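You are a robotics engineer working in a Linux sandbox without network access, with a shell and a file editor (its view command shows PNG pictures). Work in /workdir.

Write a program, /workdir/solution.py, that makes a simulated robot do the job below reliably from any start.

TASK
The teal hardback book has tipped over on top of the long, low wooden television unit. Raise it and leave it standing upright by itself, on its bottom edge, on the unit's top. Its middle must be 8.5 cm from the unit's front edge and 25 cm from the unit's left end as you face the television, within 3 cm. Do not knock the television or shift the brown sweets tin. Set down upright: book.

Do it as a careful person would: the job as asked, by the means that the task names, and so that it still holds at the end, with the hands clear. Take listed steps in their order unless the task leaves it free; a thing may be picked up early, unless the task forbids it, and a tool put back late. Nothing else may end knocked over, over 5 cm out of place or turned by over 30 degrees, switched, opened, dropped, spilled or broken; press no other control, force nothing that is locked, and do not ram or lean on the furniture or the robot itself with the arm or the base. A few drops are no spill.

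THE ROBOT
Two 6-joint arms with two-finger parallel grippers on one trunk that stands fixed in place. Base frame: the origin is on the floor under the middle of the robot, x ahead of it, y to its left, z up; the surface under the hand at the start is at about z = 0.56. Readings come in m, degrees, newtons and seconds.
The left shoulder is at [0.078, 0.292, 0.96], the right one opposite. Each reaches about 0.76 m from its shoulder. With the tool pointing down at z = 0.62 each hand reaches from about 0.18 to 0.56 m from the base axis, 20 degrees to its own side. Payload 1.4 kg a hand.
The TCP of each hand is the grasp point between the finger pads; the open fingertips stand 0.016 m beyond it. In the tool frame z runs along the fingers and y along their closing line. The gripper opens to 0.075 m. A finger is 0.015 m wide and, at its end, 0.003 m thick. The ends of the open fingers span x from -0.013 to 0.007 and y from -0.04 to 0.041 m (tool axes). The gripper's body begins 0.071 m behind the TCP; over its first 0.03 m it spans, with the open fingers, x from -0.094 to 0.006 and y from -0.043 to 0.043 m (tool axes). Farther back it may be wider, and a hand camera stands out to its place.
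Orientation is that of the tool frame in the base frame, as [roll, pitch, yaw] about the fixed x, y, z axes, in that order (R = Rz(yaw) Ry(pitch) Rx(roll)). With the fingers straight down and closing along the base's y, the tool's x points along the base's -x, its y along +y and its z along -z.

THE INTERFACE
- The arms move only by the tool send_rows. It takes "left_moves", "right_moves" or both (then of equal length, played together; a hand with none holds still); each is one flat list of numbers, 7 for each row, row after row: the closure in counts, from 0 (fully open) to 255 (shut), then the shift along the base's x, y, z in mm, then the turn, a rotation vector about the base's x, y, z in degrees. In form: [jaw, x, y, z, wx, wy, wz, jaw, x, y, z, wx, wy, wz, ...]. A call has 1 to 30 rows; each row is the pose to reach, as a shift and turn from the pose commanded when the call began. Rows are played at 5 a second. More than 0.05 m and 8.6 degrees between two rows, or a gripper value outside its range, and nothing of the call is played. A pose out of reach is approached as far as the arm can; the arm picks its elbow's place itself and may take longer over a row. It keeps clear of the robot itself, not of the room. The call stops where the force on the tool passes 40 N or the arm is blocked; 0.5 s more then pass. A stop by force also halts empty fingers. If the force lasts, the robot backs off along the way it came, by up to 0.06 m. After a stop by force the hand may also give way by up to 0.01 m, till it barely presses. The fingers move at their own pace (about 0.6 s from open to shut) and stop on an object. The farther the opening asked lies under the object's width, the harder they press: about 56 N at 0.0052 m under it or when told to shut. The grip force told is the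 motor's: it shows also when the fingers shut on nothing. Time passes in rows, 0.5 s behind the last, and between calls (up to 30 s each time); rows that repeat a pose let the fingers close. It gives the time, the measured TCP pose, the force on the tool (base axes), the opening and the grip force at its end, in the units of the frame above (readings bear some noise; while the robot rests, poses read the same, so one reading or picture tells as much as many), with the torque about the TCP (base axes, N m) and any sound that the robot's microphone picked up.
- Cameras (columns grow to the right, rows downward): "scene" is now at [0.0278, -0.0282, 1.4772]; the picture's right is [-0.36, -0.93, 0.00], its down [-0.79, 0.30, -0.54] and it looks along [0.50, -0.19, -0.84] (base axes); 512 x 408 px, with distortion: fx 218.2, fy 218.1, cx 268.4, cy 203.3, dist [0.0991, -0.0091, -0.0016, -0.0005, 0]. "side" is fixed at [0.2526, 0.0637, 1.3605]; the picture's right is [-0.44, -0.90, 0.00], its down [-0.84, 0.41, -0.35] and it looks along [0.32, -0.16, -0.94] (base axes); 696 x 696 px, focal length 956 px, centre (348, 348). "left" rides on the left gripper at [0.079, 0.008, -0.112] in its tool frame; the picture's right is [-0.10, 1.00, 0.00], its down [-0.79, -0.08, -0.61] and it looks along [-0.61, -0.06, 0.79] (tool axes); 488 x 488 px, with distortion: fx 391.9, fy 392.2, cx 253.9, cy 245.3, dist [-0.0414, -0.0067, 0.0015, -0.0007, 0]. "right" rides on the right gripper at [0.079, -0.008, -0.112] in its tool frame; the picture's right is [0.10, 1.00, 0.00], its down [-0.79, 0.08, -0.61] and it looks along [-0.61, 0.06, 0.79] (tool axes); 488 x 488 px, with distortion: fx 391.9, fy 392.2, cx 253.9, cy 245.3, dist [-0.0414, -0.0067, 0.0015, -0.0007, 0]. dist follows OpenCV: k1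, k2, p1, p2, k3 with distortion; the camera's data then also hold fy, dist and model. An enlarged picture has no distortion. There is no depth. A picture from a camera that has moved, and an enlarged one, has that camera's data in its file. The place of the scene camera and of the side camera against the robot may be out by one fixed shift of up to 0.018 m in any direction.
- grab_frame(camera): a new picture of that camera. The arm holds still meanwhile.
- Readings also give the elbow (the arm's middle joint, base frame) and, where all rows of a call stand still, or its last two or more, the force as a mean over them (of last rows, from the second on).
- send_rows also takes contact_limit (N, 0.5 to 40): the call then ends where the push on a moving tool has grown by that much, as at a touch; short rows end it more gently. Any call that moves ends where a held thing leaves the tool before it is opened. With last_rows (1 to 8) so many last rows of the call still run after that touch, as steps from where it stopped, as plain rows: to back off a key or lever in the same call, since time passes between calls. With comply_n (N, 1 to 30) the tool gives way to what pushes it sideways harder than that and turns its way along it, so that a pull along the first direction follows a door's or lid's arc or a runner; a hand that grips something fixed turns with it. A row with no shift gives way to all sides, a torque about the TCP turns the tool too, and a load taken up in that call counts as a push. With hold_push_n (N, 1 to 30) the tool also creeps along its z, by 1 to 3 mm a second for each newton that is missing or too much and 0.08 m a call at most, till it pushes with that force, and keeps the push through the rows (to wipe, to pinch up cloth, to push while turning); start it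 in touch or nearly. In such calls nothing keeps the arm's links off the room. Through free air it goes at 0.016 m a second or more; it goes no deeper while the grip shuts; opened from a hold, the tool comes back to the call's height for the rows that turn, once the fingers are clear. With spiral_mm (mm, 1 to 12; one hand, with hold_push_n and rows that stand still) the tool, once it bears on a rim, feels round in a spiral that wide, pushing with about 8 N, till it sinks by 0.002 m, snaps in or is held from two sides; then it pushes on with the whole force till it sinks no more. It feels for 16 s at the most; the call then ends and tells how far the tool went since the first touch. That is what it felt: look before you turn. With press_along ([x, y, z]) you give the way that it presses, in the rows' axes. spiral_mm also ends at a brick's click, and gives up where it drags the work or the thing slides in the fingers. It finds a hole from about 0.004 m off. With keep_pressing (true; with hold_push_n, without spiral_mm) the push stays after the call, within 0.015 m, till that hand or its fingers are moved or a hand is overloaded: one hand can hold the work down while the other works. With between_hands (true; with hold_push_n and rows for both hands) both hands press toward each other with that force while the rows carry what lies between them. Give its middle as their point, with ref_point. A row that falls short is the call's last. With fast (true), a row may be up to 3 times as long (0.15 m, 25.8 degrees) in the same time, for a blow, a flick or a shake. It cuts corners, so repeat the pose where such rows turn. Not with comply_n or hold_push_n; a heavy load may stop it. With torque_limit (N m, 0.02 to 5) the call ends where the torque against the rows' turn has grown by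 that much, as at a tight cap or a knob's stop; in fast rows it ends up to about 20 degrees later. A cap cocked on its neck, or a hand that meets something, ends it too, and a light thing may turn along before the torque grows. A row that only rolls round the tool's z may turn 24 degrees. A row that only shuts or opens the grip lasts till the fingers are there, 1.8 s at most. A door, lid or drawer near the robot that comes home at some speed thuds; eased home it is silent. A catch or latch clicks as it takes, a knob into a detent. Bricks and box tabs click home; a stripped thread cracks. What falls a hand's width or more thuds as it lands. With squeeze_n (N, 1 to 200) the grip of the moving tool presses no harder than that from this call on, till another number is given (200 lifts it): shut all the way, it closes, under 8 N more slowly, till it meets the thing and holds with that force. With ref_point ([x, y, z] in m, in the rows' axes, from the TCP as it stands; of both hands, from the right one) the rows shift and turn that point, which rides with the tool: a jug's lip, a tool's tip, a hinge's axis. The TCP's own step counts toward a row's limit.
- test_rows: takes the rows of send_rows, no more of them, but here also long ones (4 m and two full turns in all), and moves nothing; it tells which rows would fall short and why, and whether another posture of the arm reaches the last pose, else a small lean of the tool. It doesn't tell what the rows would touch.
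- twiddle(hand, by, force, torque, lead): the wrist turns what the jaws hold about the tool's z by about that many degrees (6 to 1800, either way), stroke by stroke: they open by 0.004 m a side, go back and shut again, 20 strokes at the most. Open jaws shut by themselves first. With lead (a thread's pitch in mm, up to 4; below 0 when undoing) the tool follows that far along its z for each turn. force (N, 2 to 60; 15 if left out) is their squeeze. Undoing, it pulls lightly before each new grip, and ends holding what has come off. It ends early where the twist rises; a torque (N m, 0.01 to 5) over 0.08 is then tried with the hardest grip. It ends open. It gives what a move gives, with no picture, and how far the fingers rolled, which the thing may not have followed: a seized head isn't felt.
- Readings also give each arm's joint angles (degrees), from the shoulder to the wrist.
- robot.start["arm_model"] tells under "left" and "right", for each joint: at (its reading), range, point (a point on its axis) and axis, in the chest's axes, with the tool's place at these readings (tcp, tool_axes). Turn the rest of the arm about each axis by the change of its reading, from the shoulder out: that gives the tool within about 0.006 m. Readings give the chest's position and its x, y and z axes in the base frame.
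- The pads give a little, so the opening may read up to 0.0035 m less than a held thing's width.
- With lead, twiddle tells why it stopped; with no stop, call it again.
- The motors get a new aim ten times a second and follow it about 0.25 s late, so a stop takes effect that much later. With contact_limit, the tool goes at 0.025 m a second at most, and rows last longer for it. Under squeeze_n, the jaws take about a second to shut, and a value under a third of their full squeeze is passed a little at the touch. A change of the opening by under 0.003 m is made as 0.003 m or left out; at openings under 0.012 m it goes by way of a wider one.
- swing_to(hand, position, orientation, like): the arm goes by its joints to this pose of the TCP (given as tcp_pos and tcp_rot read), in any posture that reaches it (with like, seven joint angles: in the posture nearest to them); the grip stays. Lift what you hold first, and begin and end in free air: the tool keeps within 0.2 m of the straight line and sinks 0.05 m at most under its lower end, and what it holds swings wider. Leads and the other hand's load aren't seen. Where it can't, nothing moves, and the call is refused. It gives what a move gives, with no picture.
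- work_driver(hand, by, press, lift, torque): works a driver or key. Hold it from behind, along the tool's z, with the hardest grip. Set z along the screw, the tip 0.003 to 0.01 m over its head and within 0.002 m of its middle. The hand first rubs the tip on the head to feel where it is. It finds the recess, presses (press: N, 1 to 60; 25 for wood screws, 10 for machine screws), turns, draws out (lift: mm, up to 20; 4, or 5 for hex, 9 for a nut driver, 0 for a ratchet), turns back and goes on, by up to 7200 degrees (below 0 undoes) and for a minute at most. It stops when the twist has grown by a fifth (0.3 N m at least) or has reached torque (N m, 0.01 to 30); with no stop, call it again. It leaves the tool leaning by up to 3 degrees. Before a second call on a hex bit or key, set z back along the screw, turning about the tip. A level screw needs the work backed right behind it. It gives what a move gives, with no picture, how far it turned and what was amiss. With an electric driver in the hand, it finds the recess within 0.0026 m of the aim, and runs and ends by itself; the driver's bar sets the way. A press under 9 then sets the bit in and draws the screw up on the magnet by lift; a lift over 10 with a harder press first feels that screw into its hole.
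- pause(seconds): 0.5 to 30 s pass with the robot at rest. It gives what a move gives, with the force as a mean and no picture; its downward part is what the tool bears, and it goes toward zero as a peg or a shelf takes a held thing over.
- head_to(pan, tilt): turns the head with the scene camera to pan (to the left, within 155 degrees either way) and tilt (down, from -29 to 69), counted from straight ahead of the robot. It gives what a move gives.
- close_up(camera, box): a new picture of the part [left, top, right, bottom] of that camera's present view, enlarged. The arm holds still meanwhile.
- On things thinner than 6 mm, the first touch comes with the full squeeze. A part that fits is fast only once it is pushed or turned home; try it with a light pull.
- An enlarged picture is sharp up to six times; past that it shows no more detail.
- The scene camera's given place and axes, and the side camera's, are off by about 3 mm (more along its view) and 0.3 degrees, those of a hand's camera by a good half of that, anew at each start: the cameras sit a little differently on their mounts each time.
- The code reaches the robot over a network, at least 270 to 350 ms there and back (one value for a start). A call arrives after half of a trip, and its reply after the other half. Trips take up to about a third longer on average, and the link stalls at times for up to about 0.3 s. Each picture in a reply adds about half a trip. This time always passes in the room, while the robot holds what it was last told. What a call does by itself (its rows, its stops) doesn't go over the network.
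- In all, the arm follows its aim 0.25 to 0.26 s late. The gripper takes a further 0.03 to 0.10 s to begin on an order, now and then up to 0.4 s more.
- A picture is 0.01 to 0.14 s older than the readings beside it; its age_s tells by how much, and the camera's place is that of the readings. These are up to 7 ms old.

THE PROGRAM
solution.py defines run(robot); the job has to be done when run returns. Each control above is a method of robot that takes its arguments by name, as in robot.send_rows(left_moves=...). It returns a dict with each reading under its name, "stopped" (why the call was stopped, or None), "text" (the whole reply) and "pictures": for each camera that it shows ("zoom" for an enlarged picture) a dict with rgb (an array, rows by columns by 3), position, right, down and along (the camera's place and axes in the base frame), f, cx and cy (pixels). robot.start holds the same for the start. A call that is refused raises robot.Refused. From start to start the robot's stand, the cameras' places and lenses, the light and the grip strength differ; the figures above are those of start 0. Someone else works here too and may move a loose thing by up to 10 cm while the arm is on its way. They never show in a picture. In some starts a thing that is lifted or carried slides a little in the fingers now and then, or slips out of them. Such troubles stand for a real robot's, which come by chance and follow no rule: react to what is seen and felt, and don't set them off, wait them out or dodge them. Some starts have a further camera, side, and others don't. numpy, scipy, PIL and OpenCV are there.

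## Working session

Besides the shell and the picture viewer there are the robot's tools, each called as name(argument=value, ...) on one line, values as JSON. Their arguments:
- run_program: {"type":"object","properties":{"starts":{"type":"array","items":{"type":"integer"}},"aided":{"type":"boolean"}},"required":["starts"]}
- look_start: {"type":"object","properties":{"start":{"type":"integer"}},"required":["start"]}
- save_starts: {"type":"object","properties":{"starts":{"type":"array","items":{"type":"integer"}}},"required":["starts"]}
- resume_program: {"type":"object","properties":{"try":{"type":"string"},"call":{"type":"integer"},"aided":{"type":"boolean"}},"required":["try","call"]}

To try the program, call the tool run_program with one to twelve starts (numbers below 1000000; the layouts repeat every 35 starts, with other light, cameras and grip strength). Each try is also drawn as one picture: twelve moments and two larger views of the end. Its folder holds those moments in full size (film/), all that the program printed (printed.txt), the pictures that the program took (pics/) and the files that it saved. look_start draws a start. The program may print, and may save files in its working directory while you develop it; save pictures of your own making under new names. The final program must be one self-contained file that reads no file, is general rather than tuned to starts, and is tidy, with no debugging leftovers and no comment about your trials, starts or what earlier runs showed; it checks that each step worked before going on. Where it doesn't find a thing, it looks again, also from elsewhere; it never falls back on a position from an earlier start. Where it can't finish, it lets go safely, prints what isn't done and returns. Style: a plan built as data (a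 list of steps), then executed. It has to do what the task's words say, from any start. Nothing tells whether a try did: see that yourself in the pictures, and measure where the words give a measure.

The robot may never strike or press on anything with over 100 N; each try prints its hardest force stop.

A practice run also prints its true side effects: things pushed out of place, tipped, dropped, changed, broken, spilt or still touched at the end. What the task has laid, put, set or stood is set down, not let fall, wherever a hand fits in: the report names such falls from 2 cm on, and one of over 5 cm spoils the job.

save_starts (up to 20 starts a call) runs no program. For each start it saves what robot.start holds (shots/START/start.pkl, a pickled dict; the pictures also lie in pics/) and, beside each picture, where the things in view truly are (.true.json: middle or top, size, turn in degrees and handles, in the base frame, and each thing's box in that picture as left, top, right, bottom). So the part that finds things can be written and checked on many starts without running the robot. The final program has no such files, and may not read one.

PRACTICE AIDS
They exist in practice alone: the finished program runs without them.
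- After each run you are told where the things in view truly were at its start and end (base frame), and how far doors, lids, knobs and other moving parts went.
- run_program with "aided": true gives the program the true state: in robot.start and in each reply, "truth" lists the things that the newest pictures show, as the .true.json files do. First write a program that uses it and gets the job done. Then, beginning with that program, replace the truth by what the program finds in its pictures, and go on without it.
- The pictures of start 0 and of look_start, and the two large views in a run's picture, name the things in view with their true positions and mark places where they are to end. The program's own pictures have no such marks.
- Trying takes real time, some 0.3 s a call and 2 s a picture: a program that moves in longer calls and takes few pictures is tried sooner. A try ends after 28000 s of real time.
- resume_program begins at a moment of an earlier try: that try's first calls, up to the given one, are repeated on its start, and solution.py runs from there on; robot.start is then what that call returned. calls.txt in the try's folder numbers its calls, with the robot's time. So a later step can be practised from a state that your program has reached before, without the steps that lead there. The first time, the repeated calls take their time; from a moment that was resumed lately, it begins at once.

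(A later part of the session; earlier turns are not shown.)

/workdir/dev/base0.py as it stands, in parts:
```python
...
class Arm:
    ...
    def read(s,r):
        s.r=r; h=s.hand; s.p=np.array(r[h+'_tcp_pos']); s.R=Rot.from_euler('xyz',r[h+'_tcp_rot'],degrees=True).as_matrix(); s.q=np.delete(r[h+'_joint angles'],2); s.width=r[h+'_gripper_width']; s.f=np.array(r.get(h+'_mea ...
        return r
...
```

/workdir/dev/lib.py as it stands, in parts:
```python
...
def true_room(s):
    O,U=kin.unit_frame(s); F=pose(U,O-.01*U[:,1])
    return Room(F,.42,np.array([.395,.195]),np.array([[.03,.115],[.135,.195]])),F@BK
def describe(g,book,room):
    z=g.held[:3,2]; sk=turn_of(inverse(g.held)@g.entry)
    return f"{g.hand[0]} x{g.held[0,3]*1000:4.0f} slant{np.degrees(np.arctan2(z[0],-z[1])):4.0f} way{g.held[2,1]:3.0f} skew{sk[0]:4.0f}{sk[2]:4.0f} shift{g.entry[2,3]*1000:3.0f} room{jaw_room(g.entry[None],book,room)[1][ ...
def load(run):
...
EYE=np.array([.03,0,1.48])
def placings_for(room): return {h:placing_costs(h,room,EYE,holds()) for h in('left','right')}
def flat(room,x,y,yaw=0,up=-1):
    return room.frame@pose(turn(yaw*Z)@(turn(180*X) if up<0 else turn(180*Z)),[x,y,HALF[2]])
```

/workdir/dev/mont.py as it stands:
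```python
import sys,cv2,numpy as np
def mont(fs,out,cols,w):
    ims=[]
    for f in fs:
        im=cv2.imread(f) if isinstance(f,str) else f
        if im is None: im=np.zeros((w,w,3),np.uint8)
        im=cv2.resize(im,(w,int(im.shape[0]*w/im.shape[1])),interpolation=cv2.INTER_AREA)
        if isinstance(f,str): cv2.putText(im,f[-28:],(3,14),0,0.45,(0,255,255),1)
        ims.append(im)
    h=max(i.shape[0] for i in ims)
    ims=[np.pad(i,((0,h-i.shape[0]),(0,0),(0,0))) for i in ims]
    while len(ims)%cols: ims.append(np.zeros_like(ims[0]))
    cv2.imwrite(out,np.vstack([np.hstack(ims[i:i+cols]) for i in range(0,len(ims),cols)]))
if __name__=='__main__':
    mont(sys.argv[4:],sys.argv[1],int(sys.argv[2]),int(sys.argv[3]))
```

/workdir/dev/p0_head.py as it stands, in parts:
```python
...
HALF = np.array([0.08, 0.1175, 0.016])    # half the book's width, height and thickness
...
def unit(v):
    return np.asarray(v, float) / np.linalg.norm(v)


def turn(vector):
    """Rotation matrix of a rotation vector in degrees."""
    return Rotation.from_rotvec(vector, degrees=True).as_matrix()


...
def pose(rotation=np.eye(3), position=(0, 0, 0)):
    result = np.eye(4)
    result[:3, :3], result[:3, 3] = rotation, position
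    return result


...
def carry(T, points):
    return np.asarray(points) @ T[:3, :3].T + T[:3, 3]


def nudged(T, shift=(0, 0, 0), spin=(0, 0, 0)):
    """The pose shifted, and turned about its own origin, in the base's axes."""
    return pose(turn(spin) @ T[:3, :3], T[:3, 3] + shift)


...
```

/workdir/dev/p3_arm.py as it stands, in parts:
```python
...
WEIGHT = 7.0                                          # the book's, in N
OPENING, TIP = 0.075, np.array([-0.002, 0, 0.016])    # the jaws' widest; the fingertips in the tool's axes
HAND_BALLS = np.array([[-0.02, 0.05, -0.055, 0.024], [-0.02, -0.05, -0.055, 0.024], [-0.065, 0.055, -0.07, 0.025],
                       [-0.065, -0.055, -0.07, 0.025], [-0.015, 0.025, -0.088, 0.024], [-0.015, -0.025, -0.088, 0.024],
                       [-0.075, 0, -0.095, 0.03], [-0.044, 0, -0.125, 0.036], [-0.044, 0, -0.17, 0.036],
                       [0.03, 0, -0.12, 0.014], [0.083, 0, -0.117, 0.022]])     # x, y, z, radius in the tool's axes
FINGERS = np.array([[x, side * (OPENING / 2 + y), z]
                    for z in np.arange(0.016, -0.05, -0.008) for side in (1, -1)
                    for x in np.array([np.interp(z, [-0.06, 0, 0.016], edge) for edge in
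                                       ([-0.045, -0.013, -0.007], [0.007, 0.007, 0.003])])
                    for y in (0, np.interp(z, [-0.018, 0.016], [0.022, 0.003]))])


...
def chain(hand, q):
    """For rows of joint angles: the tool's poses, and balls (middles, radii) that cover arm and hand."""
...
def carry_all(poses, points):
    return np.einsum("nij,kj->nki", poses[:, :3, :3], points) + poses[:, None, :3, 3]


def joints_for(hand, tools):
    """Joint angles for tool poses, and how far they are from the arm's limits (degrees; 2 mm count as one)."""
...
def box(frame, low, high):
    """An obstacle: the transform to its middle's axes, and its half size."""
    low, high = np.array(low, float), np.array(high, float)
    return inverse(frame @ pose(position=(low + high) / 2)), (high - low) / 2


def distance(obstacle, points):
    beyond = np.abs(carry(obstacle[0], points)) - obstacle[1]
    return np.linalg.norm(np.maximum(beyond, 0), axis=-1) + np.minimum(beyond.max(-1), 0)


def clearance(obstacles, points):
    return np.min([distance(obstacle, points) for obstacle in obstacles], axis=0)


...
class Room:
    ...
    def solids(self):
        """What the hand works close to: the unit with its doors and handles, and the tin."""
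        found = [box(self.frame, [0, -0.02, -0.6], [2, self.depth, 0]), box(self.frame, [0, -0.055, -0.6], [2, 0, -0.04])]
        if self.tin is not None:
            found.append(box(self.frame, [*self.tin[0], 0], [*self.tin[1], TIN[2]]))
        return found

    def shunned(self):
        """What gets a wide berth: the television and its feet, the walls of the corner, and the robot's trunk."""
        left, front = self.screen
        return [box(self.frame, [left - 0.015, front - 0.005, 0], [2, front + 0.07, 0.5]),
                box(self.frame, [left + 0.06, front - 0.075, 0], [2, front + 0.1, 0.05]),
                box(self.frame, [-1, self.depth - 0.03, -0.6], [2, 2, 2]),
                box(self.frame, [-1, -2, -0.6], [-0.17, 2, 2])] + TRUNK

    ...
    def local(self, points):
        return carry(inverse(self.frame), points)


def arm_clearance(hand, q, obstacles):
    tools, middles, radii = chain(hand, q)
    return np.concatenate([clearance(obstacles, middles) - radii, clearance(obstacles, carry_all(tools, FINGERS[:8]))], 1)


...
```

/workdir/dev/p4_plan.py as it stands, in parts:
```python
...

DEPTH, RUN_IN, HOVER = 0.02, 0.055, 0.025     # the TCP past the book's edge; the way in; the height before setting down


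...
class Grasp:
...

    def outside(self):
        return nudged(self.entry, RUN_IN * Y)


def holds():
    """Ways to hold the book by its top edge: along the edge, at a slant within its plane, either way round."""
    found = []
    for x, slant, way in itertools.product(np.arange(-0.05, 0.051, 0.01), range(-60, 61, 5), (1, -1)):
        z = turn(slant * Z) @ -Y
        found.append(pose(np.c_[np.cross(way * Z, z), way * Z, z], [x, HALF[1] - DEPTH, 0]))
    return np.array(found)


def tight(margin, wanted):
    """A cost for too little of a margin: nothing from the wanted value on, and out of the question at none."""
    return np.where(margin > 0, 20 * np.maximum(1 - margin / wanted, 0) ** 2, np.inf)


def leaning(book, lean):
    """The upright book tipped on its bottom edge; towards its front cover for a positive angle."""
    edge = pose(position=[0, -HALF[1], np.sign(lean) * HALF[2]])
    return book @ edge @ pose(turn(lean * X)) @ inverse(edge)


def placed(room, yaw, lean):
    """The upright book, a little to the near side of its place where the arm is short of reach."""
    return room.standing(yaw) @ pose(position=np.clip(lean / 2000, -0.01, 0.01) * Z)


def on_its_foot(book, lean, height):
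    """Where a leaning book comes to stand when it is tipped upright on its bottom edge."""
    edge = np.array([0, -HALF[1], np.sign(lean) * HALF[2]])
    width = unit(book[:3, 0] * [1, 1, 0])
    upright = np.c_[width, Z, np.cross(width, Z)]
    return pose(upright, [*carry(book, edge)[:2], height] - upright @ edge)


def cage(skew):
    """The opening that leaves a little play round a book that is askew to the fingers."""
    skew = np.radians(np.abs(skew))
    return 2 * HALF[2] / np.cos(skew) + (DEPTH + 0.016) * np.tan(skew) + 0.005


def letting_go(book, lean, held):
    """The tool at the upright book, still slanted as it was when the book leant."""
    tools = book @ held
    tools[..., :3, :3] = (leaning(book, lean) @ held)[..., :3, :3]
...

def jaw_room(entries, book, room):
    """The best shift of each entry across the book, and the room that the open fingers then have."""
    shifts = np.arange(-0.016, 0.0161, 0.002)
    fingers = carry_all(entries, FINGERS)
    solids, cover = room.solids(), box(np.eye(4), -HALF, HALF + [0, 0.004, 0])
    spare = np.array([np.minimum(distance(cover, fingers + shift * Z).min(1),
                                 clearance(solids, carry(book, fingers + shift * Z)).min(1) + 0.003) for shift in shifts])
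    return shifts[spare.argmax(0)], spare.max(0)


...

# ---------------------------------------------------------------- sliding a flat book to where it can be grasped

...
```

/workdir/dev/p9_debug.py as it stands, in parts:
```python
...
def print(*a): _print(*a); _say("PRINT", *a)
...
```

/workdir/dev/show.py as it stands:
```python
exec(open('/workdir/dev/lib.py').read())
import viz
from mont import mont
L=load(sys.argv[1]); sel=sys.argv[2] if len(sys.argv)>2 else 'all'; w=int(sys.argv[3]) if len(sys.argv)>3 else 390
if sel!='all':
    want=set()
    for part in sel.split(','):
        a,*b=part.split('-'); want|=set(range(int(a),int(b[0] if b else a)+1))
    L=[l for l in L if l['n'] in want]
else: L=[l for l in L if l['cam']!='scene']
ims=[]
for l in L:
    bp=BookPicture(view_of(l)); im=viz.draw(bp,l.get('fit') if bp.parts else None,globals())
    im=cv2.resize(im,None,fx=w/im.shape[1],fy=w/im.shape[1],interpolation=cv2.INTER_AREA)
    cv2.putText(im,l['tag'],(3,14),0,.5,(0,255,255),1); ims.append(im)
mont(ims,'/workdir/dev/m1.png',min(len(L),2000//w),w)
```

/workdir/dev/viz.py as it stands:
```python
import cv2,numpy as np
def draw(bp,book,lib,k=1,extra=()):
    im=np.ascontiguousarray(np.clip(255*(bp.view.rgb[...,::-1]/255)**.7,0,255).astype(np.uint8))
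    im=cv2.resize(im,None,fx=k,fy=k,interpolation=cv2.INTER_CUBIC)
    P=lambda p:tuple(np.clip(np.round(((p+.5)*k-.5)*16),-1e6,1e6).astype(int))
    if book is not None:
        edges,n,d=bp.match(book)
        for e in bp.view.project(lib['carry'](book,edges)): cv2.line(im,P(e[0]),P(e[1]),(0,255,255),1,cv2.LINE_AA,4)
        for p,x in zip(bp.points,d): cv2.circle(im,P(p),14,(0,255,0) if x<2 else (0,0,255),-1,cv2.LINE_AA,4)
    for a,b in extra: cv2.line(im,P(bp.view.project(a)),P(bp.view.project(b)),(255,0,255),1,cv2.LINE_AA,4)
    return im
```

View /workdir/dev/m1.png

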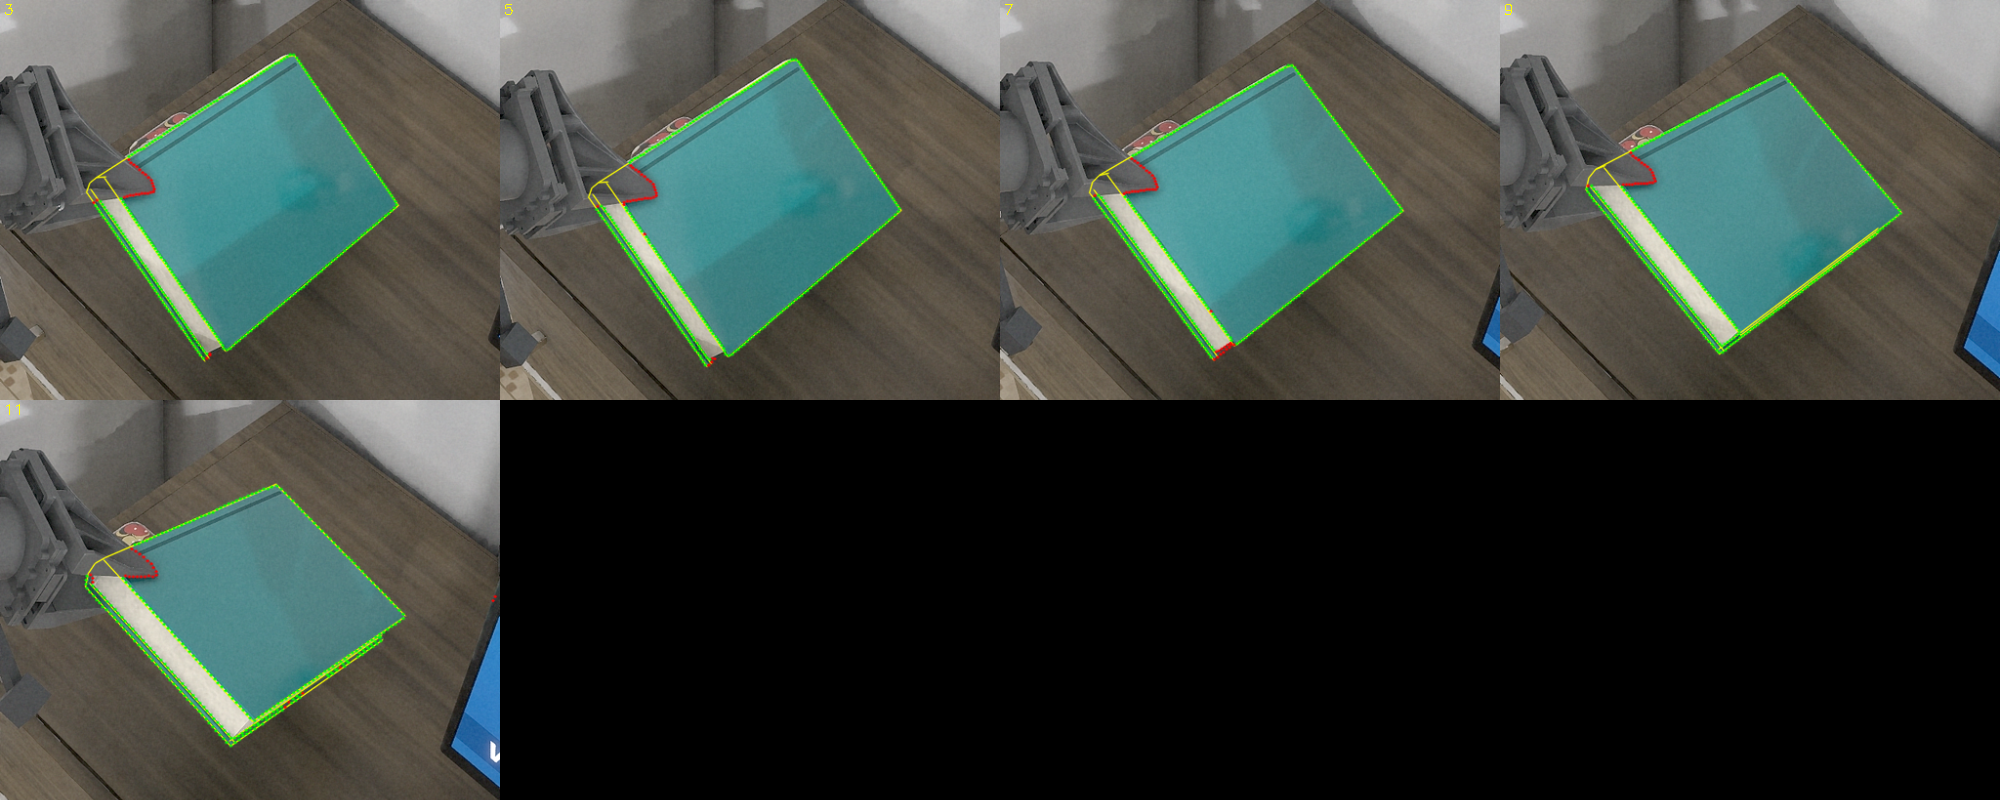

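```bash
cd /workdir && cut -c1-250 runs/020_start16/trace.txt | head -70
```

```text
* fold the arms out of the view (call 0)
     #2 l q[ 24.3 -14.5  64.7  -9.4  90.1  23.7] e[ 0.3  0.5 -0.3  0.6  0.1 -0.3] mm[ 4.3 -3.  -2.6] deg0.8 w75.0 F[0. 0. 0.] R[0 1 1]
     #4 r q[ 23.6 -14.7  65.1  -9.7  89.9  24.7] e[-0.4  0.3  0.1  0.3 -0.1  0.7] mm[ 4.7  0.7 -2.8] deg0.8 w75.0 F[0. 0. 0.] R[-1 -1 -2]
* find the book and the furniture (call 4)
   #10 measure c[164.5 112.2  40.4] up[-18.2   0.1 -71.8] yaw-0 low0.0 sup[0.98, 1.0] TRUE [0.645, 0.06, 0.6] yaw48.0 tilt90 z[0.56, 0.641]
   room [662.2 246.5 553. ] depth 0.423 tv [392.9 195.6] tin [ 34.  108.5 142.  191.5]
* bring the hand to the book (call 10)
     #12 l q[ -0.8  71.2 107.8 -49.9  42.5  34.7] e[ 0.3 -0.2  0.3 -0.2  0.6  0. ] mm[-0.1 -1.1  0. ] deg0.4 w75.0 F[0. 0. 0.] R[0 0 2]
   #13 check_unmoved c[164.5 112.2  40.4] up[-18.2   0.1 -71.8] yaw-0 low0.0 sup[0.0, 0.57] TRUE [0.674, -0.019, 0.595] yaw45.0 tilt90 z[0.56, 0.629] tin [0.734, 0.092, 0.577]
   grasp left at[-50.   97.5   0. ] slant20 way1 skew[-20.   0.   5.] shift0 yaw40 lean4 cost34.3
PRINT Could not bring the hand to the book: the book is no longer where it was.
     #14 l q[ -0.6  71.1 107.8 -49.8  42.5  34.7] e[ 0.2 -0.1 -0.   0.1 -0.  -0. ] mm[-0.2 -1.5  0.5] deg0.2 w75.0 F[0. 0. 0.] R[-1  0  1]
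     #15 l q[ -6.8  64.1 117.2 -46.6  37.9  27.9] e[ 0.2  0.2 -0.1  0.5  0.2 -0.2] mm[-1.5 -1.  -2.3] deg0.5 w75.0 F[0. 0. 0.] R[ 2 -1 -4]
     #17 l q[ 24.1 -15.2  64.5  -9.2  90.2  23.5] e[ 0.1 -0.2 -0.5  0.8  0.2 -0.5] mm[-2.5  1.6  1.2] deg0.5 w75.0 F[0. 0. 0.] R[2 1 1]
     #18 l q[ 24.1 -15.2  64.5  -9.2  90.1  23.5] e[ 0.1 -0.2 -0.5  0.8  0.1 -0.5] mm[-2.7  1.4  1.2] deg0.4 w75.0 F[0. 0. 0.] R[1 2 0]
* find the book and the furniture (call 18)
   #23 measure c[204.5 184.7  37.8] up[-14.3   0.6 -75.6] yaw-3 low1.3 sup[0.98, 1.0] TRUE [0.674, -0.019, 0.595] yaw45.0 tilt90 z[0.56, 0.629]
   room [662.2 246.5 553. ] depth 0.423 tv [392.9 195.6] tin [ 34.  108.5 142.  191.5]
* bring the hand to the book (call 23)
     #25 l q[ 19.1  72.1 111.7 -64.2  76.7  55.3] e[ 0.2  0.2  0.  -0.1 -0.3  0. ] mm[-2. -2. -1.] deg0.5 w75.0 F[0. 0. 0.] R[1 0 3]
   #26 check_unmoved c[204.5 184.7  37.8] up[-14.3   0.6 -75.6] yaw-3 low1.3 sup[0.97, 1.0] TRUE [0.674, -0.019, 0.595] yaw45.0 tilt90 z[0.56, 0.629] tin [0.734, 0.092, 0.577]
   #27 sight shift[10.4  2.4 21.9] twist[ 3.7  4.4 -0.1] sup[0.89, 1.0]
     #28 l q[ 12.9  85.4  93.6 -64.5  70.8  54.4] e[ 0.2 -0.5  0.3  0.3  0.4 -0.1] mm[ 0.8 -1.2  2.2] deg0.3 w75.0 F[0. 0. 0.] R[-2  1  3]
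   #29 sight shift[ 5.4  5.1 22.5] twist[2.4 4.5 0.9] sup[0.63, 0.9]
     #30 l q[ 13.2  85.4  92.1 -62.7  70.8  53.2] e[-0.2 -0.1  0.  -0.2  0.   0. ] mm[1.7 1.2 1.8] deg0.4 w75.0 F[0. 0. 0.] R[-2  0  2]
     #31 l q[ 13.3  85.6  92.  -62.4  70.6  53.1] e[-0.1  0.1 -0.1  0.1 -0.2 -0.1] mm[-0.2  0.2 -0.5] deg0.1 w75.0 F[0. 0. 0.] R[-1  1  3]
   grasp left at[-10.   97.5   0. ] slant0 way1 skew[-30.   0.  10.] shift-4 yaw20 lean16 cost61.0
* put the fingers round the book (call 31)
   #32 check_unmoved c[204.5 184.7  37.8] up[-14.3   0.6 -75.6] yaw-3 low1.3 sup[0.95, 1.0] TRUE [0.674, -0.019, 0.595] yaw45.0 tilt90 z[0.56, 0.629] tin [0.734, 0.092, 0.577]
   !! call 33 send_rows stopped in row 7 (left hand): the force on the tool passed its limit at 40 N (the readings are from after the stop); the commanded pose is now the measured one | time: 100.8 left_tcp_pos: [0.5786, 0.0871, 0.622] left_tcp_rot: 
     #33 l q[ 13.3  86.   88.3 -58.5  70.8  53.9] e[0. 0. 0. 0. 0. 0.] mm[0. 0. 0.] deg0.0 w75.0 F[0. 0. 0.] R[ 2  0 -1]
PRINT Could not put the fingers round the book: the left arm was stopped in row 7 (left hand): the force on the tool passed its limit at 40 N (the readings are from after the stop); the commanded pose is now the measured one.
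     #34 l q[ 13.3  86.   88.3 -58.5  70.9  53.9] e[0.  0.  0.  0.  0.1 0. ] mm[ 0.2  0.2 -0.1] deg0.1 w75.0 F[0. 0. 0.] R[ 3  0 -2]
     #35 l q[ 10.9  78.9 105.7 -67.3  68.9  53. ] e[0.3 0.3 0.2 0.5 0.4 0.4] mm[-4.4 -0.7 -5.3] deg1.2 w75.0 F[0. 0. 0.] R[ 2 -2 -4]
     #37 l q[ 24.7 -15.5  64.5  -8.8  90.9  23.6] e[ 0.7 -0.5 -0.5  1.2  0.9 -0.4] mm[-5.   1.6  1.4] deg0.5 w75.0 F[0. 0. 0.] R[2 1 3]
     #38 l q[ 24.7 -15.7  64.5  -8.8  90.9  23.6] e[ 0.7 -0.7 -0.5  1.2  0.9 -0.4] mm[-6.9  2.5  2.3] deg0.5 w75.0 F[0. 0. 0.] R[2 0 0]
* find the book and the furniture (call 38)
   #43 measure c[204.3 185.   37.4] up[-14.4   0.6 -75.6] yaw-3 low0.8 sup[0.97, 1.0] TRUE [0.674, -0.019, 0.595] yaw45.0 tilt90 z[0.56, 0.629]
   room [667.6 251.5 575.5] depth 0.423 tv [392.9 195.6] tin [ 34.  108.5 142.  191.5]
* bring the hand to the book (call 43)
     #45 l q[ 12.2  70.3 109.2 -61.6  66.6  62.7] e[ 0.2 -0.3  0.2  0.8  0.1  0.2] mm[-1.9 -1.  -1. ] deg0.8 w75.0 F[0. 0. 0.] R[ 2 -2 -1]
   #46 check_unmoved c[204.3 185.   37.4] up[-14.4   0.6 -75.6] yaw-3 low0.8 sup[0.93, 1.0] TRUE [0.674, -0.019, 0.595] yaw45.0 tilt90 z[0.56, 0.629] tin [0.734, 0.092, 0.577]
   #47 sight shift[ 1.1  4.2 23. ] twist[ 2.2  4.7 -0.7] sup[0.98, 1.0]
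     #48 l q[  8.   87.7  90.1 -65.1  63.   62.2] e[ 0.2 -0.6  0.6  0.6  0.3 -0.1] mm[-0.6 -1.   1.2] deg0.5 w75.0 F[0. 0. 0.] R[-2  1  4]
   #49 sight shift[ 0.2  6.8 21.5] twist[ 1.7  4.3 -0.1] sup[0.71, 0.9]
     #50 l q[  8.2  88.6  86.8 -62.1  62.9  62. ] e[-0.2 -0.2  0.2  0.4  0.1  0.2] mm[ 0.   1.6 -0.1] deg0.6 w75.0 F[0. 0. 0.] R[-3  1  4]
   grasp left at[-40.   97.5   0. ] slant0 way1 skew[-25.   0.   0.] shift-4 yaw30 lean16 cost45.9
* put the fingers round the book (call 50)
   #51 check_unmoved c[204.3 185.   37.4] up[-14.4   0.6 -75.6] yaw-3 low0.8 sup[0.94, 1.0] TRUE [0.674, -0.019, 0.595] yaw45.0 tilt90 z[0.56, 0.629] tin [0.734, 0.092, 0.577]
     #52 l q[ 12.1  93.   71.2 -51.5  66.9  63.4] e[-0.2 -0.5  0.7  0.4  0.4 -0. ] mm[0.5 3.  0.2] deg0.8 w75.0 F[0. 0. 0.] R[-6  1  6]
     #53 l q[ 12.4  93.6  70.3 -51.5  66.3  63.5] e[ 0.1  0.1 -0.2  0.4 -0.2  0.1] mm[-0.5 -1.5 -0.4] deg0.3 w75.0 F[0. 0. 0.] R[0 1 3]
* take hold of the book (call 53)
     #54 l q[ 12.3  93.6  70.3 -51.9  66.   63.8] e[ 0.   0.1 -0.2 -0.  -0.5  0.4] mm[-0.  -1.4  1.3] deg0.6 w44.7 F[0. 0. 0.] R[-3  3  3]
     #55 l q[ 15.3  78.5  80.2 -48.3  69.6  65.9] e[-0.7  0.3 -0.4 -1.4  0.4  1.7] mm[7.  5.9 4.9] deg2.3 w32.0 F[0.  0.  3.5] R[ 3  1 -6]
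     #56 l q[ 15.3  78.5  80.2 -48.2  69.6  65.9] e[-0.7  0.3 -0.4 -1.3  0.4  1.7] mm[6.8 5.9 4.5] deg2.3 w32.0 F[0.  0.  3.5] R[ 4  2 -7]
* lift the book (call 56)
   #57 watch c[206.  212.   77.6] up[-11.4  24.7 -62.5] yaw-7 low-1.5 sup[0.92, 1.0] TRUE [0.689, -0.04, 0.64] yaw108.0 tilt65 z[0.56, 0.721] tin [0.734, 0.092, 0.577] held [-30.8 112.4  -9.6] [ 3.8 -7.3  1.7]
     #58 l q[ 15.3  74.1  83.8 -45.1  70.5  65.4] e[-0.   0.9 -0.1  1.4  0.9 -0.5] mm[ -3.5   3.4 -14.7] deg2.3 w32.0 F[0. 0. 7.] R[  4  -1 -13]
     #59 l q[ 15.3  73.3  83.8 -45.7  70.1  65.7] e[-0.   0.1 -0.1  0.8  0.5 -0.2] mm[-0.4  1.4 -4. ] deg1.0 w32.0 F[0. 0. 7.] R[  6  -2 -13]
   #60 watch c[203.8 217.  102.9] up[-12.   25.1 -61.8] yaw-7 low22.3 sup[0.89, 0.99] TRUE [0.692, -0.041, 0.669] yaw108.0 tilt64 z[0.587, 0.75] tin [0.734, 0.092, 0.577] held [-29.1 117.4  -5.1] [ 3.3 -7.2  0.9]
* carry the book over its place (call 60)
     #62 l q[26.2 43.2 82.5 36.3 98.7 93.3] e[ 0.1  0.7 -0.2  0.4  0.2  0.5] mm[-1.4  0.8 -5.6] deg0.9 w32.0 F[0. 0. 7.] R[-3  2 -9]
   grasp left at[-40.   97.5   0. ] slant0 way1 skew[-25.   0.   0.] shift-4 yaw20 lean16 cost45.9
* set the book down (call 62)
   #63 watch c[261.1  49.8 141.8] up[ -3.1  76.1 -13.6] yaw19 low19.6 sup[0.95, 1.0] TRUE [0.526, 0.028, 0.711] yaw156.0 tilt14 z[0.589, 0.833] tin [0.734, 0.092, 0.577] held [-29.7 110.5  -1.8] [ 4.7 -4.7 -1.5]
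     #64 l q[25.3 41.8 86.8 31.3 96.5 94.1] e[ 0.1  0.1 -0.2  0.3  0.6 -0.2] mm[-0.   1.2 -0.9] deg0.7 w32.0 F[0. 0. 7.] R[ 5 -3 -7]
   #65 watch c[265.5  55.8 142.8] up[ -0.4  74.2 -15.8] yaw20 low24.8 sup[0.95, 1.0] TRUE [0.529, 0.021, 0.71] yaw158.0 tilt16 z[0.592, 0.828] tin [0.734, 0.092, 0.577] held [-32.7 108.8  -1.7] [ 4.6 -5.  -1.4]
     #66 l q[25.1 43.9 88.3 27.1 96.4 94.2] e[ 0.2 -0.6 -0.3  0.5  0.4  0.2] mm[ 0.9 -0.9  5.4] deg0.5 w32.0 F[0. 0. 7.] R[ 4 -4 -6]
     #67 l q[24.8 44.3 88.7 27.1 95.7 93.7] e[-0.1 -0.5 -0.1  1.  -0.3 -0.3] mm[-2.   1.1  3.5] deg0.6 w32.0 F[0. 0. 0.] R[-5  2  3]
   #68 watch c[264.3  42.1 117.7] up[ -0.2  74.9 -15.1] yaw20 low-0.2 sup[0.74, 1.0] TRUE [0.522, 0.031, 0.678] yaw158.0 tilt14 z[0.56, 0.796] tin [0.734, 0.092, 0.577] held [-28.8 105.9 -11.1] [ 5.1 -4.4 -1.1]
```

```bash
cd /workdir/dev && cat > t17.py <<'E'
exec(open('lib.py').read())
room,book=true_room(16)
th=np.radians(14.3); w=np.array([np.cos(th),0,-np.sin(th)]); h=np.array([0,-1.,0])
book=room.frame@pose(turn(-3*Z)@np.c_[w,h,np.cross(w,h)],[.2045,.1847,.0365])
for x,sk in ((-.01,[-30,0,10]),(-.04,[-25,0,0])):
    E=pose(np.c_[np.cross(Z,-Y),Z,-Y]@turn(sk),[x,.0975,-.004])
    for back in (0,.015,.03,.045,.055):
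        T=book@nudged(E,back*Y)
        q=joints_for('left',T)[0]; _,m,r=chain('left',q)
        print(back,'finger/solid',clearance(room.solids(),carry(T,FINGERS)).min().round(4),'finger/book',distance(box(book,-HALF,HALF),carry(T,FINGERS)).min().round(4),'balls',((clearance(room.solids(),m)-r)[0]*1000).round(), room.local(T[:3,3]))
E
python3 t17.py; python3 show.py 020_start16 27,29,32,49,51 660
```

```text
0 finger/solid 0.0012 finger/book 0.007 balls [480. 434. 384. 349. 292. 226. 150. 151.  14.  91.  34. 102.  47.  86.  88.  83. 109.  73.  42.] [0.191 0.088 0.043]
0.015 finger/solid 0.0012 finger/book 0.0115 balls [483. 439. 391. 353. 297. 231. 157. 153.  14.  92.  34. 109.  47.  86.  88.  84. 114.  74.  45.] [0.19  0.073 0.043]
0.03 finger/solid 0.0012 finger/book 0.0115 balls [486. 443. 398. 357. 302. 237. 165. 155.  14.  92.  34. 117.  47.  86.  88.  87. 120.  78.  50.] [0.189 0.058 0.043]
0.045 finger/solid 0.0012 finger/book 0.0115 balls [488. 447. 404. 360. 306. 243. 174. 158.  14.  92.  37. 120.  51.  86.  89.  91. 127.  84.  58.] [0.188 0.043 0.043]
0.055 finger/solid 0.0012 finger/book 0.0118 balls [489. 450. 407. 363. 309. 247. 180. 161.  17.  92.  41. 120.  55.  86.  90.  94. 132.  89.  64.] [0.188 0.033 0.043]
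0 finger/solid 0.0038 finger/book 0.011 balls [478. 427. 371. 339. 283. 217. 141. 144.  10.  81.  22. 101.  44.  88.  78.  76. 102.  78.  56.] [0.162 0.089 0.05 ]
0.015 finger/solid 0.0038 finger/book 0.0152 balls [481. 433. 380. 344. 288. 223. 149. 146.  10.  89.  22. 109.  44.  88.  78.  78. 107.  79.  57.] [0.161 0.074 0.05 ]
0.03 finger/solid 0.0038 finger/book 0.0152 balls [484. 438. 387. 349. 294. 230. 158. 149.  10.  98.  22. 118.  45.  88.  78.  81. 114.  83.  62.] [0.16  0.059 0.05 ]
0.045 finger/solid 0.0038 finger/book 0.0152 balls [486. 442. 394. 353. 299. 236. 167. 153.  10.  98.  25. 118.  49.  88.  79.  86. 122.  89.  68.] [0.159 0.044 0.05 ]
0.055 finger/solid 0.0038 finger/book 0.0159 balls [488. 445. 398. 356. 302. 241. 173. 156.  13.  98.  30. 118.  53.  89.  81.  90. 127.  94.  74.] [0.159 0.034 0.05 ]
```

View /workdir/dev/m1.png

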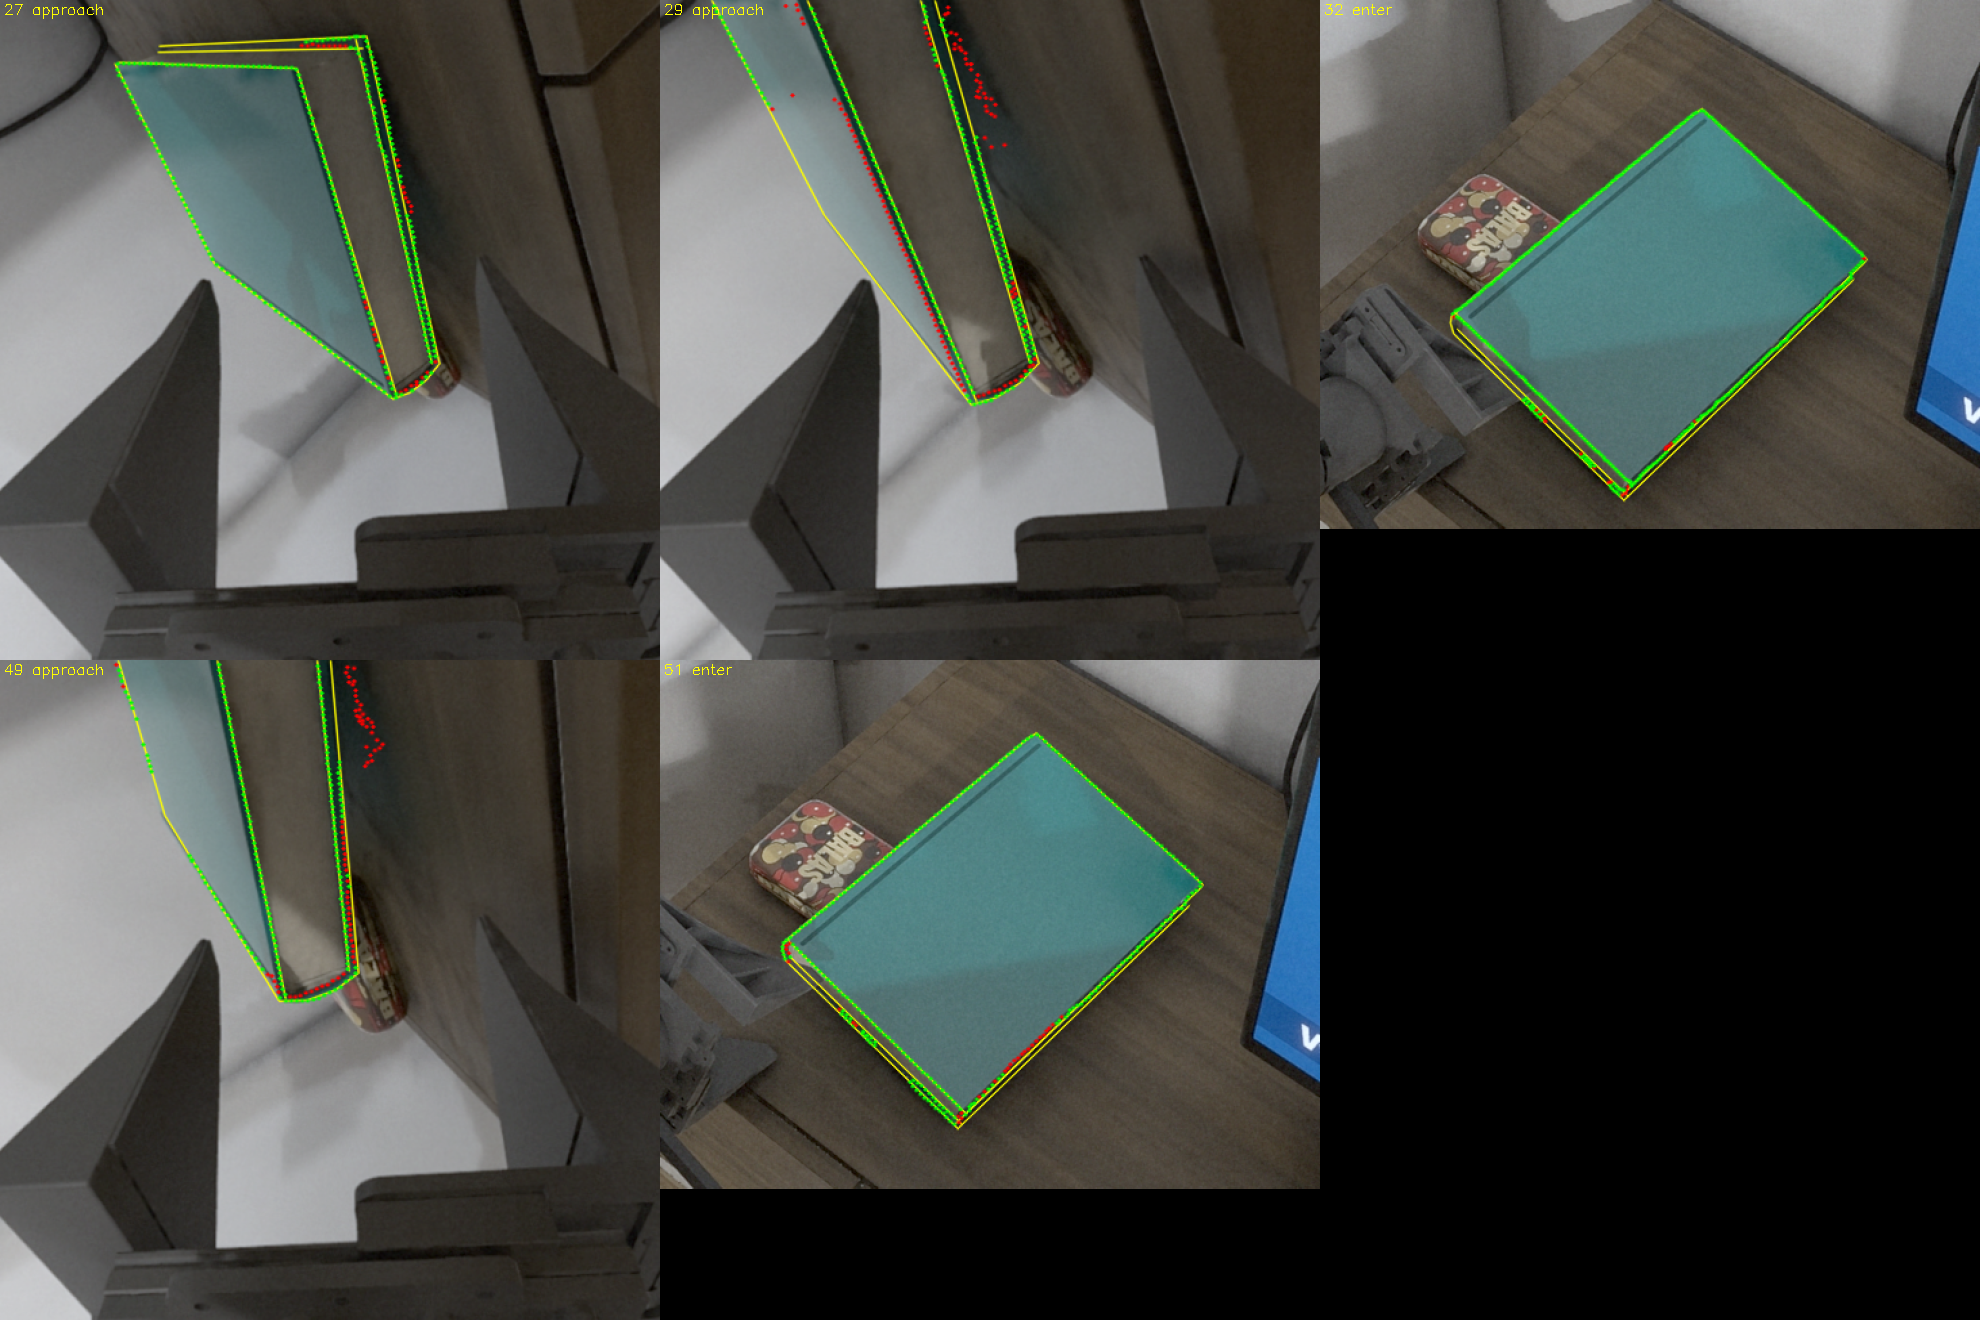

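```bash
cd /workdir/dev && mkdir -p old && cp p*.py old/ && python3 - <<'E'
import re
s=open('p4_plan.py').read()
s=s.replace('''DEPTH, RUN_IN, HOVER = 0.02, 0.055, 0.025     # the TCP past the book's edge; the way in; the height before setting down
''','''RUN_IN, HOVER = 0.055, 0.025     # the fingers' way in; the book's height before it is set down
''')
s=s.replace('''    def outside(self):
        return nudged(self.entry, RUN_IN * Y)


def holds():
    """Ways to hold the book by its top edge: along the edge, at a slant within its plane, either way round."""
    found = []
    for x, slant, way in itertools.product(np.arange(-0.05, 0.051, 0.01), range(-60, 61, 5), (1, -1)):
        z = turn(slant * Z) @ -Y
        found.append(pose(np.c_[np.cross(way * Z, z), way * Z, z], [x, HALF[1] - DEPTH, 0]))
    return np.array(found)


def tight(margin, wanted):
    """A cost for too little of a margin: nothing from the wanted value on, and out of the question at none."""
    return np.where(margin > 0, 20 * np.maximum(1 - margin / wanted, 0) ** 2, np.inf)
''','''
def tight(margin, wanted):
    """A cost for too little of a margin: nothing from the wanted value on, and out of the question at none."""
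    return np.where(margin > 0, 20 * np.maximum(1 - margin / wanted, 0) ** 2, np.inf)


def hold_cost(held):
    """Grows with the force that the level book's weight pries the jaws with, and as the hand's body nears the book."""
    pads = carry(held, PADS)
    pads = pads[(np.abs(pads) < HALF).all(1)]
    levers = pads @ unit(pads.mean(0))
    prying = WEIGHT * (levers.min() / np.ptp(levers) + 0.5)
    body = distance(box(np.eye(4), -HALF, HALF), carry(held, HAND_BALLS[:, :3])) - HAND_BALLS[:, 3]
    return tight(32 - prying, 14) + tight(body.min(), 0.012) + (held[0, 3] / 0.025) ** 2


def holds():
    """Ways to hold the book by its top edge: along it, at a slant in its plane, either way round, more or less deep."""
    found = []
    for x, slant, way, depth in itertools.product(np.arange(-0.06, 0.061, 0.012), range(-60, 61, 6), (1, -1),
                                                  (0.0265, 0.0325, 0.0385)):
        z = turn(slant * Z) @ -Y
        found.append(pose(np.c_[np.cross(way * Z, z), way * Z, z], [x, HALF[1] - depth - TIP[2] * z[1], 0]))
    return np.array([held for held in found if np.isfinite(hold_cost(held))])


def backed_out(entries, length=RUN_IN):
    """The open hand outside the book's top edge, on a slope halfway between the covers' and the pads'."""
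    outside = entries.copy()
    outside[..., 1, 3] += length
    outside[..., 2, 3] -= length / 2 * entries[..., 1, 1] / entries[..., 2, 1]
    return outside
''')
s=s.replace('''def cage(skew):
    """The opening that leaves a little play round a book that is askew to the fingers."""
    skew = np.radians(np.abs(skew))
    return 2 * HALF[2] / np.cos(skew) + (DEPTH + 0.016) * np.tan(skew) + 0.005
''','''def cage(held, skew):
    """The opening that leaves a little play round a book that is askew to the fingers."""
    skew, depth = np.radians(np.abs(skew)), HALF[1] - carry(held, TIP)[1]
    return 2 * HALF[2] / np.cos(skew) + (depth + 0.01) * np.tan(skew) + 0.005
''')
a=s.index('def jaw_room'); b=s.index('# ---------------------------------------------------------------- sliding')
s=s[:a]+'''def skewed(ways, skews):
    """The holds turned about the cover's edge that a pad then meets, as that keeps its place on the pad."""
    entries = ways.copy()
    entries[:, :3, :3] = ways[:, :3, :3] @ turn(skews)
    edge = ways[:, :3, 2] * ((HALF[1] - ways[:, 1, 3]) / ways[:, 1, 2])[:, None]
    edge[:, 2] = HALF[2] * np.sign(entries[:, 2, 2])
    entries[:, :3, 3] += edge - np.einsum("nij,nkj,nk->ni", entries[:, :3, :3], ways[:, :3, :3], edge)
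    return entries


def jaw_room(entries, book, room):
    """The best shift of each entry along its closing line, and the room that the open fingers then have."""
    solids, cover = room.solids(), box(np.eye(4), -HALF, HALF)
    shifts, fingers = np.arange(-0.02, 0.0201, 0.002), carry_all(entries, FINGERS)
    spare = np.array([np.minimum(distance(cover, moved), clearance(solids, carry(book, moved))).min(1)
                      for moved in fingers + shifts[:, None, None, None] * entries[:, None, :3, 1]])
    return shifts[spare.argmax(0)], spare.max(0)


def entry_costs(hand, entries, book, room):
    """Centre each entry in the room that its fingers have, and tell the cost of how tight that is."""
    shift, spare = jaw_room(entries, book, room)
    entries[:, :3, 3] += shift[:, None] * entries[:, :3, 1]
    q, margin = joints_for(hand, book @ entries)
    _, middles, radii = chain(hand, q)
    return (1.5 * tight(spare - 0.002, 0.011) + tight(margin, 2)
            + tight(arm_clearance(hand, q, room.shunned()).min(1) - 0.01, 0.04)
            + tight((clearance(room.solids(), middles) - radii).min(1) + 0.006, 0.016))


def best_grasp(book, room, ways, placings):
    """The best grasp with which an arm both gets at the book and can stand it at its place, or None."""
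    skews = np.array([[pitch, 0, roll] for pitch in range(-30, 31, 5) for roll in range(-30, 31, 5)
                      if np.hypot(pitch, roll) < 33])
    way, skew = np.repeat(np.arange(len(ways)), len(skews)), np.tile(skews, (len(ways), 1))
    entries, holding = skewed(ways[way], skew), np.array([hold_cost(held) for held in ways])
    best, least = None, 150
    for hand, (placing, yaws, leans) in placings.items():
        margin = np.minimum(joints_for(hand, book @ entries)[1], joints_for(hand, book @ backed_out(entries))[1])
        cost = (holding + placing)[way] + tight(margin - 1, 12) + (np.linalg.norm(skew, axis=1) / 7) ** 2
        for batch in np.array_split(np.argsort(cost), 200):
            if cost[batch[0]] >= least:
                break
            centred = entries[batch]
            total = cost[batch] + entry_costs(hand, centred, book, room)
            if total.min() < least:
                i, least = way[batch[total.argmin()]], total.min()
                best = Grasp(hand, ways[i], centred[total.argmin()], yaws[i], leans[i], least)
    return best


'''+s[b:]
open('p4_plan.py','w').write(s)
s=open('p3_arm.py').read()
s=s.replace('''FINGERS = np.array([[x, side * (OPENING / 2 + y), z]
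                    for z in np.arange(0.016, -0.05, -0.008) for side in (1, -1)
                    for x in np.array([np.interp(z, [-0.06, 0, 0.016], edge) for edge in
                                       ([-0.045, -0.013, -0.007], [0.007, 0.007, 0.003])])
                    for y in (0, np.interp(z, [-0.018, 0.016], [0.022, 0.003]))])
''','''PADS = np.array([[[np.interp(z, [-0.06, 0, 0.016], edge), 0, z] for edge in ([-0.045, -0.013, -0.007], [0.007, 0.007, 0.003])]
                 for z in np.arange(16, -50, -1) / 1000])                       # the two edges of a finger's face
FINGERS = np.array([[x, side * (OPENING / 2 + y), z] for x, _, z in PADS[::8].reshape(-1, 3) for side in (1, -1)
                    for y in (0, np.interp(z, [-0.018, 0.016], [0.022, 0.003]))])
''')
open('p3_arm.py','w').write(s)
s=open('lib.py').read()
s=s.replace('g.outside()','backed_out(g.entry)').replace("shift{g.entry[2,3]*1000:3.0f}","depth{1000*(HALF[1]-carry(g.held,TIP)[1]):3.0f} hc{hold_cost(g.held):3.0f}").replace("EYE=np","WAYS=holds()\nEYE=np").replace("EYE,holds()","EYE,WAYS")
open('lib.py','w').write(s)
E
cat > t7.py <<'E'
exec(open('lib.py').read())
print(len(WAYS))
th=np.radians(14.3); w=np.array([np.cos(th),0,-np.sin(th)]); h=np.array([0,-1.,0])
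for s in map(int,sys.argv[1:]):
    room,book=true_room(s); t0=time.time(); P=placings_for(room)
    for name,b in (('init',book),('back',room.frame@pose(turn(-3*Z)@np.c_[w,h,np.cross(w,h)],[.2045,.1847,.0365])),('over',flat(room,.22,.055))):
        g=best_grasp(b,room,WAYS,P)
        print('%2d'%s,name,'%4.1fs'%(time.time()-t0),g and describe(g,b,room),flush=True); t0=time.time()
E
(python3 t7.py 0 3 5 8 10 > a.txt & python3 t7.py 12 16 24 28 33 > b.txt; wait); cat a.txt b.txt
```

```text
Traceback (most recent call last):
Traceback (most recent call last):
  File "/workdir/dev/t7.py", line 1, in <module>
    exec(open('lib.py').read())
    ~~~~^^^^^^^^^^^^^^^^^^^^^^^
  File "<string>", line 19, in <module>
  File "<string>", line 692, in holds
  File "<string>", line 678, in hold_cost
IndexError: boolean index did not match indexed array along axis 1; size of axis is 2 but size of corresponding boolean axis is 3
  File "/workdir/dev/t7.py", line 1, in <module>
    exec(open('lib.py').read())
    ~~~~^^^^^^^^^^^^^^^^^^^^^^^
  File "<string>", line 19, in <module>
  File "<string>", line 692, in holds
  File "<string>", line 678, in hold_cost
IndexError: boolean index did not match indexed array along axis 1; size of axis is 2 but size of corresponding boolean axis is 3
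```

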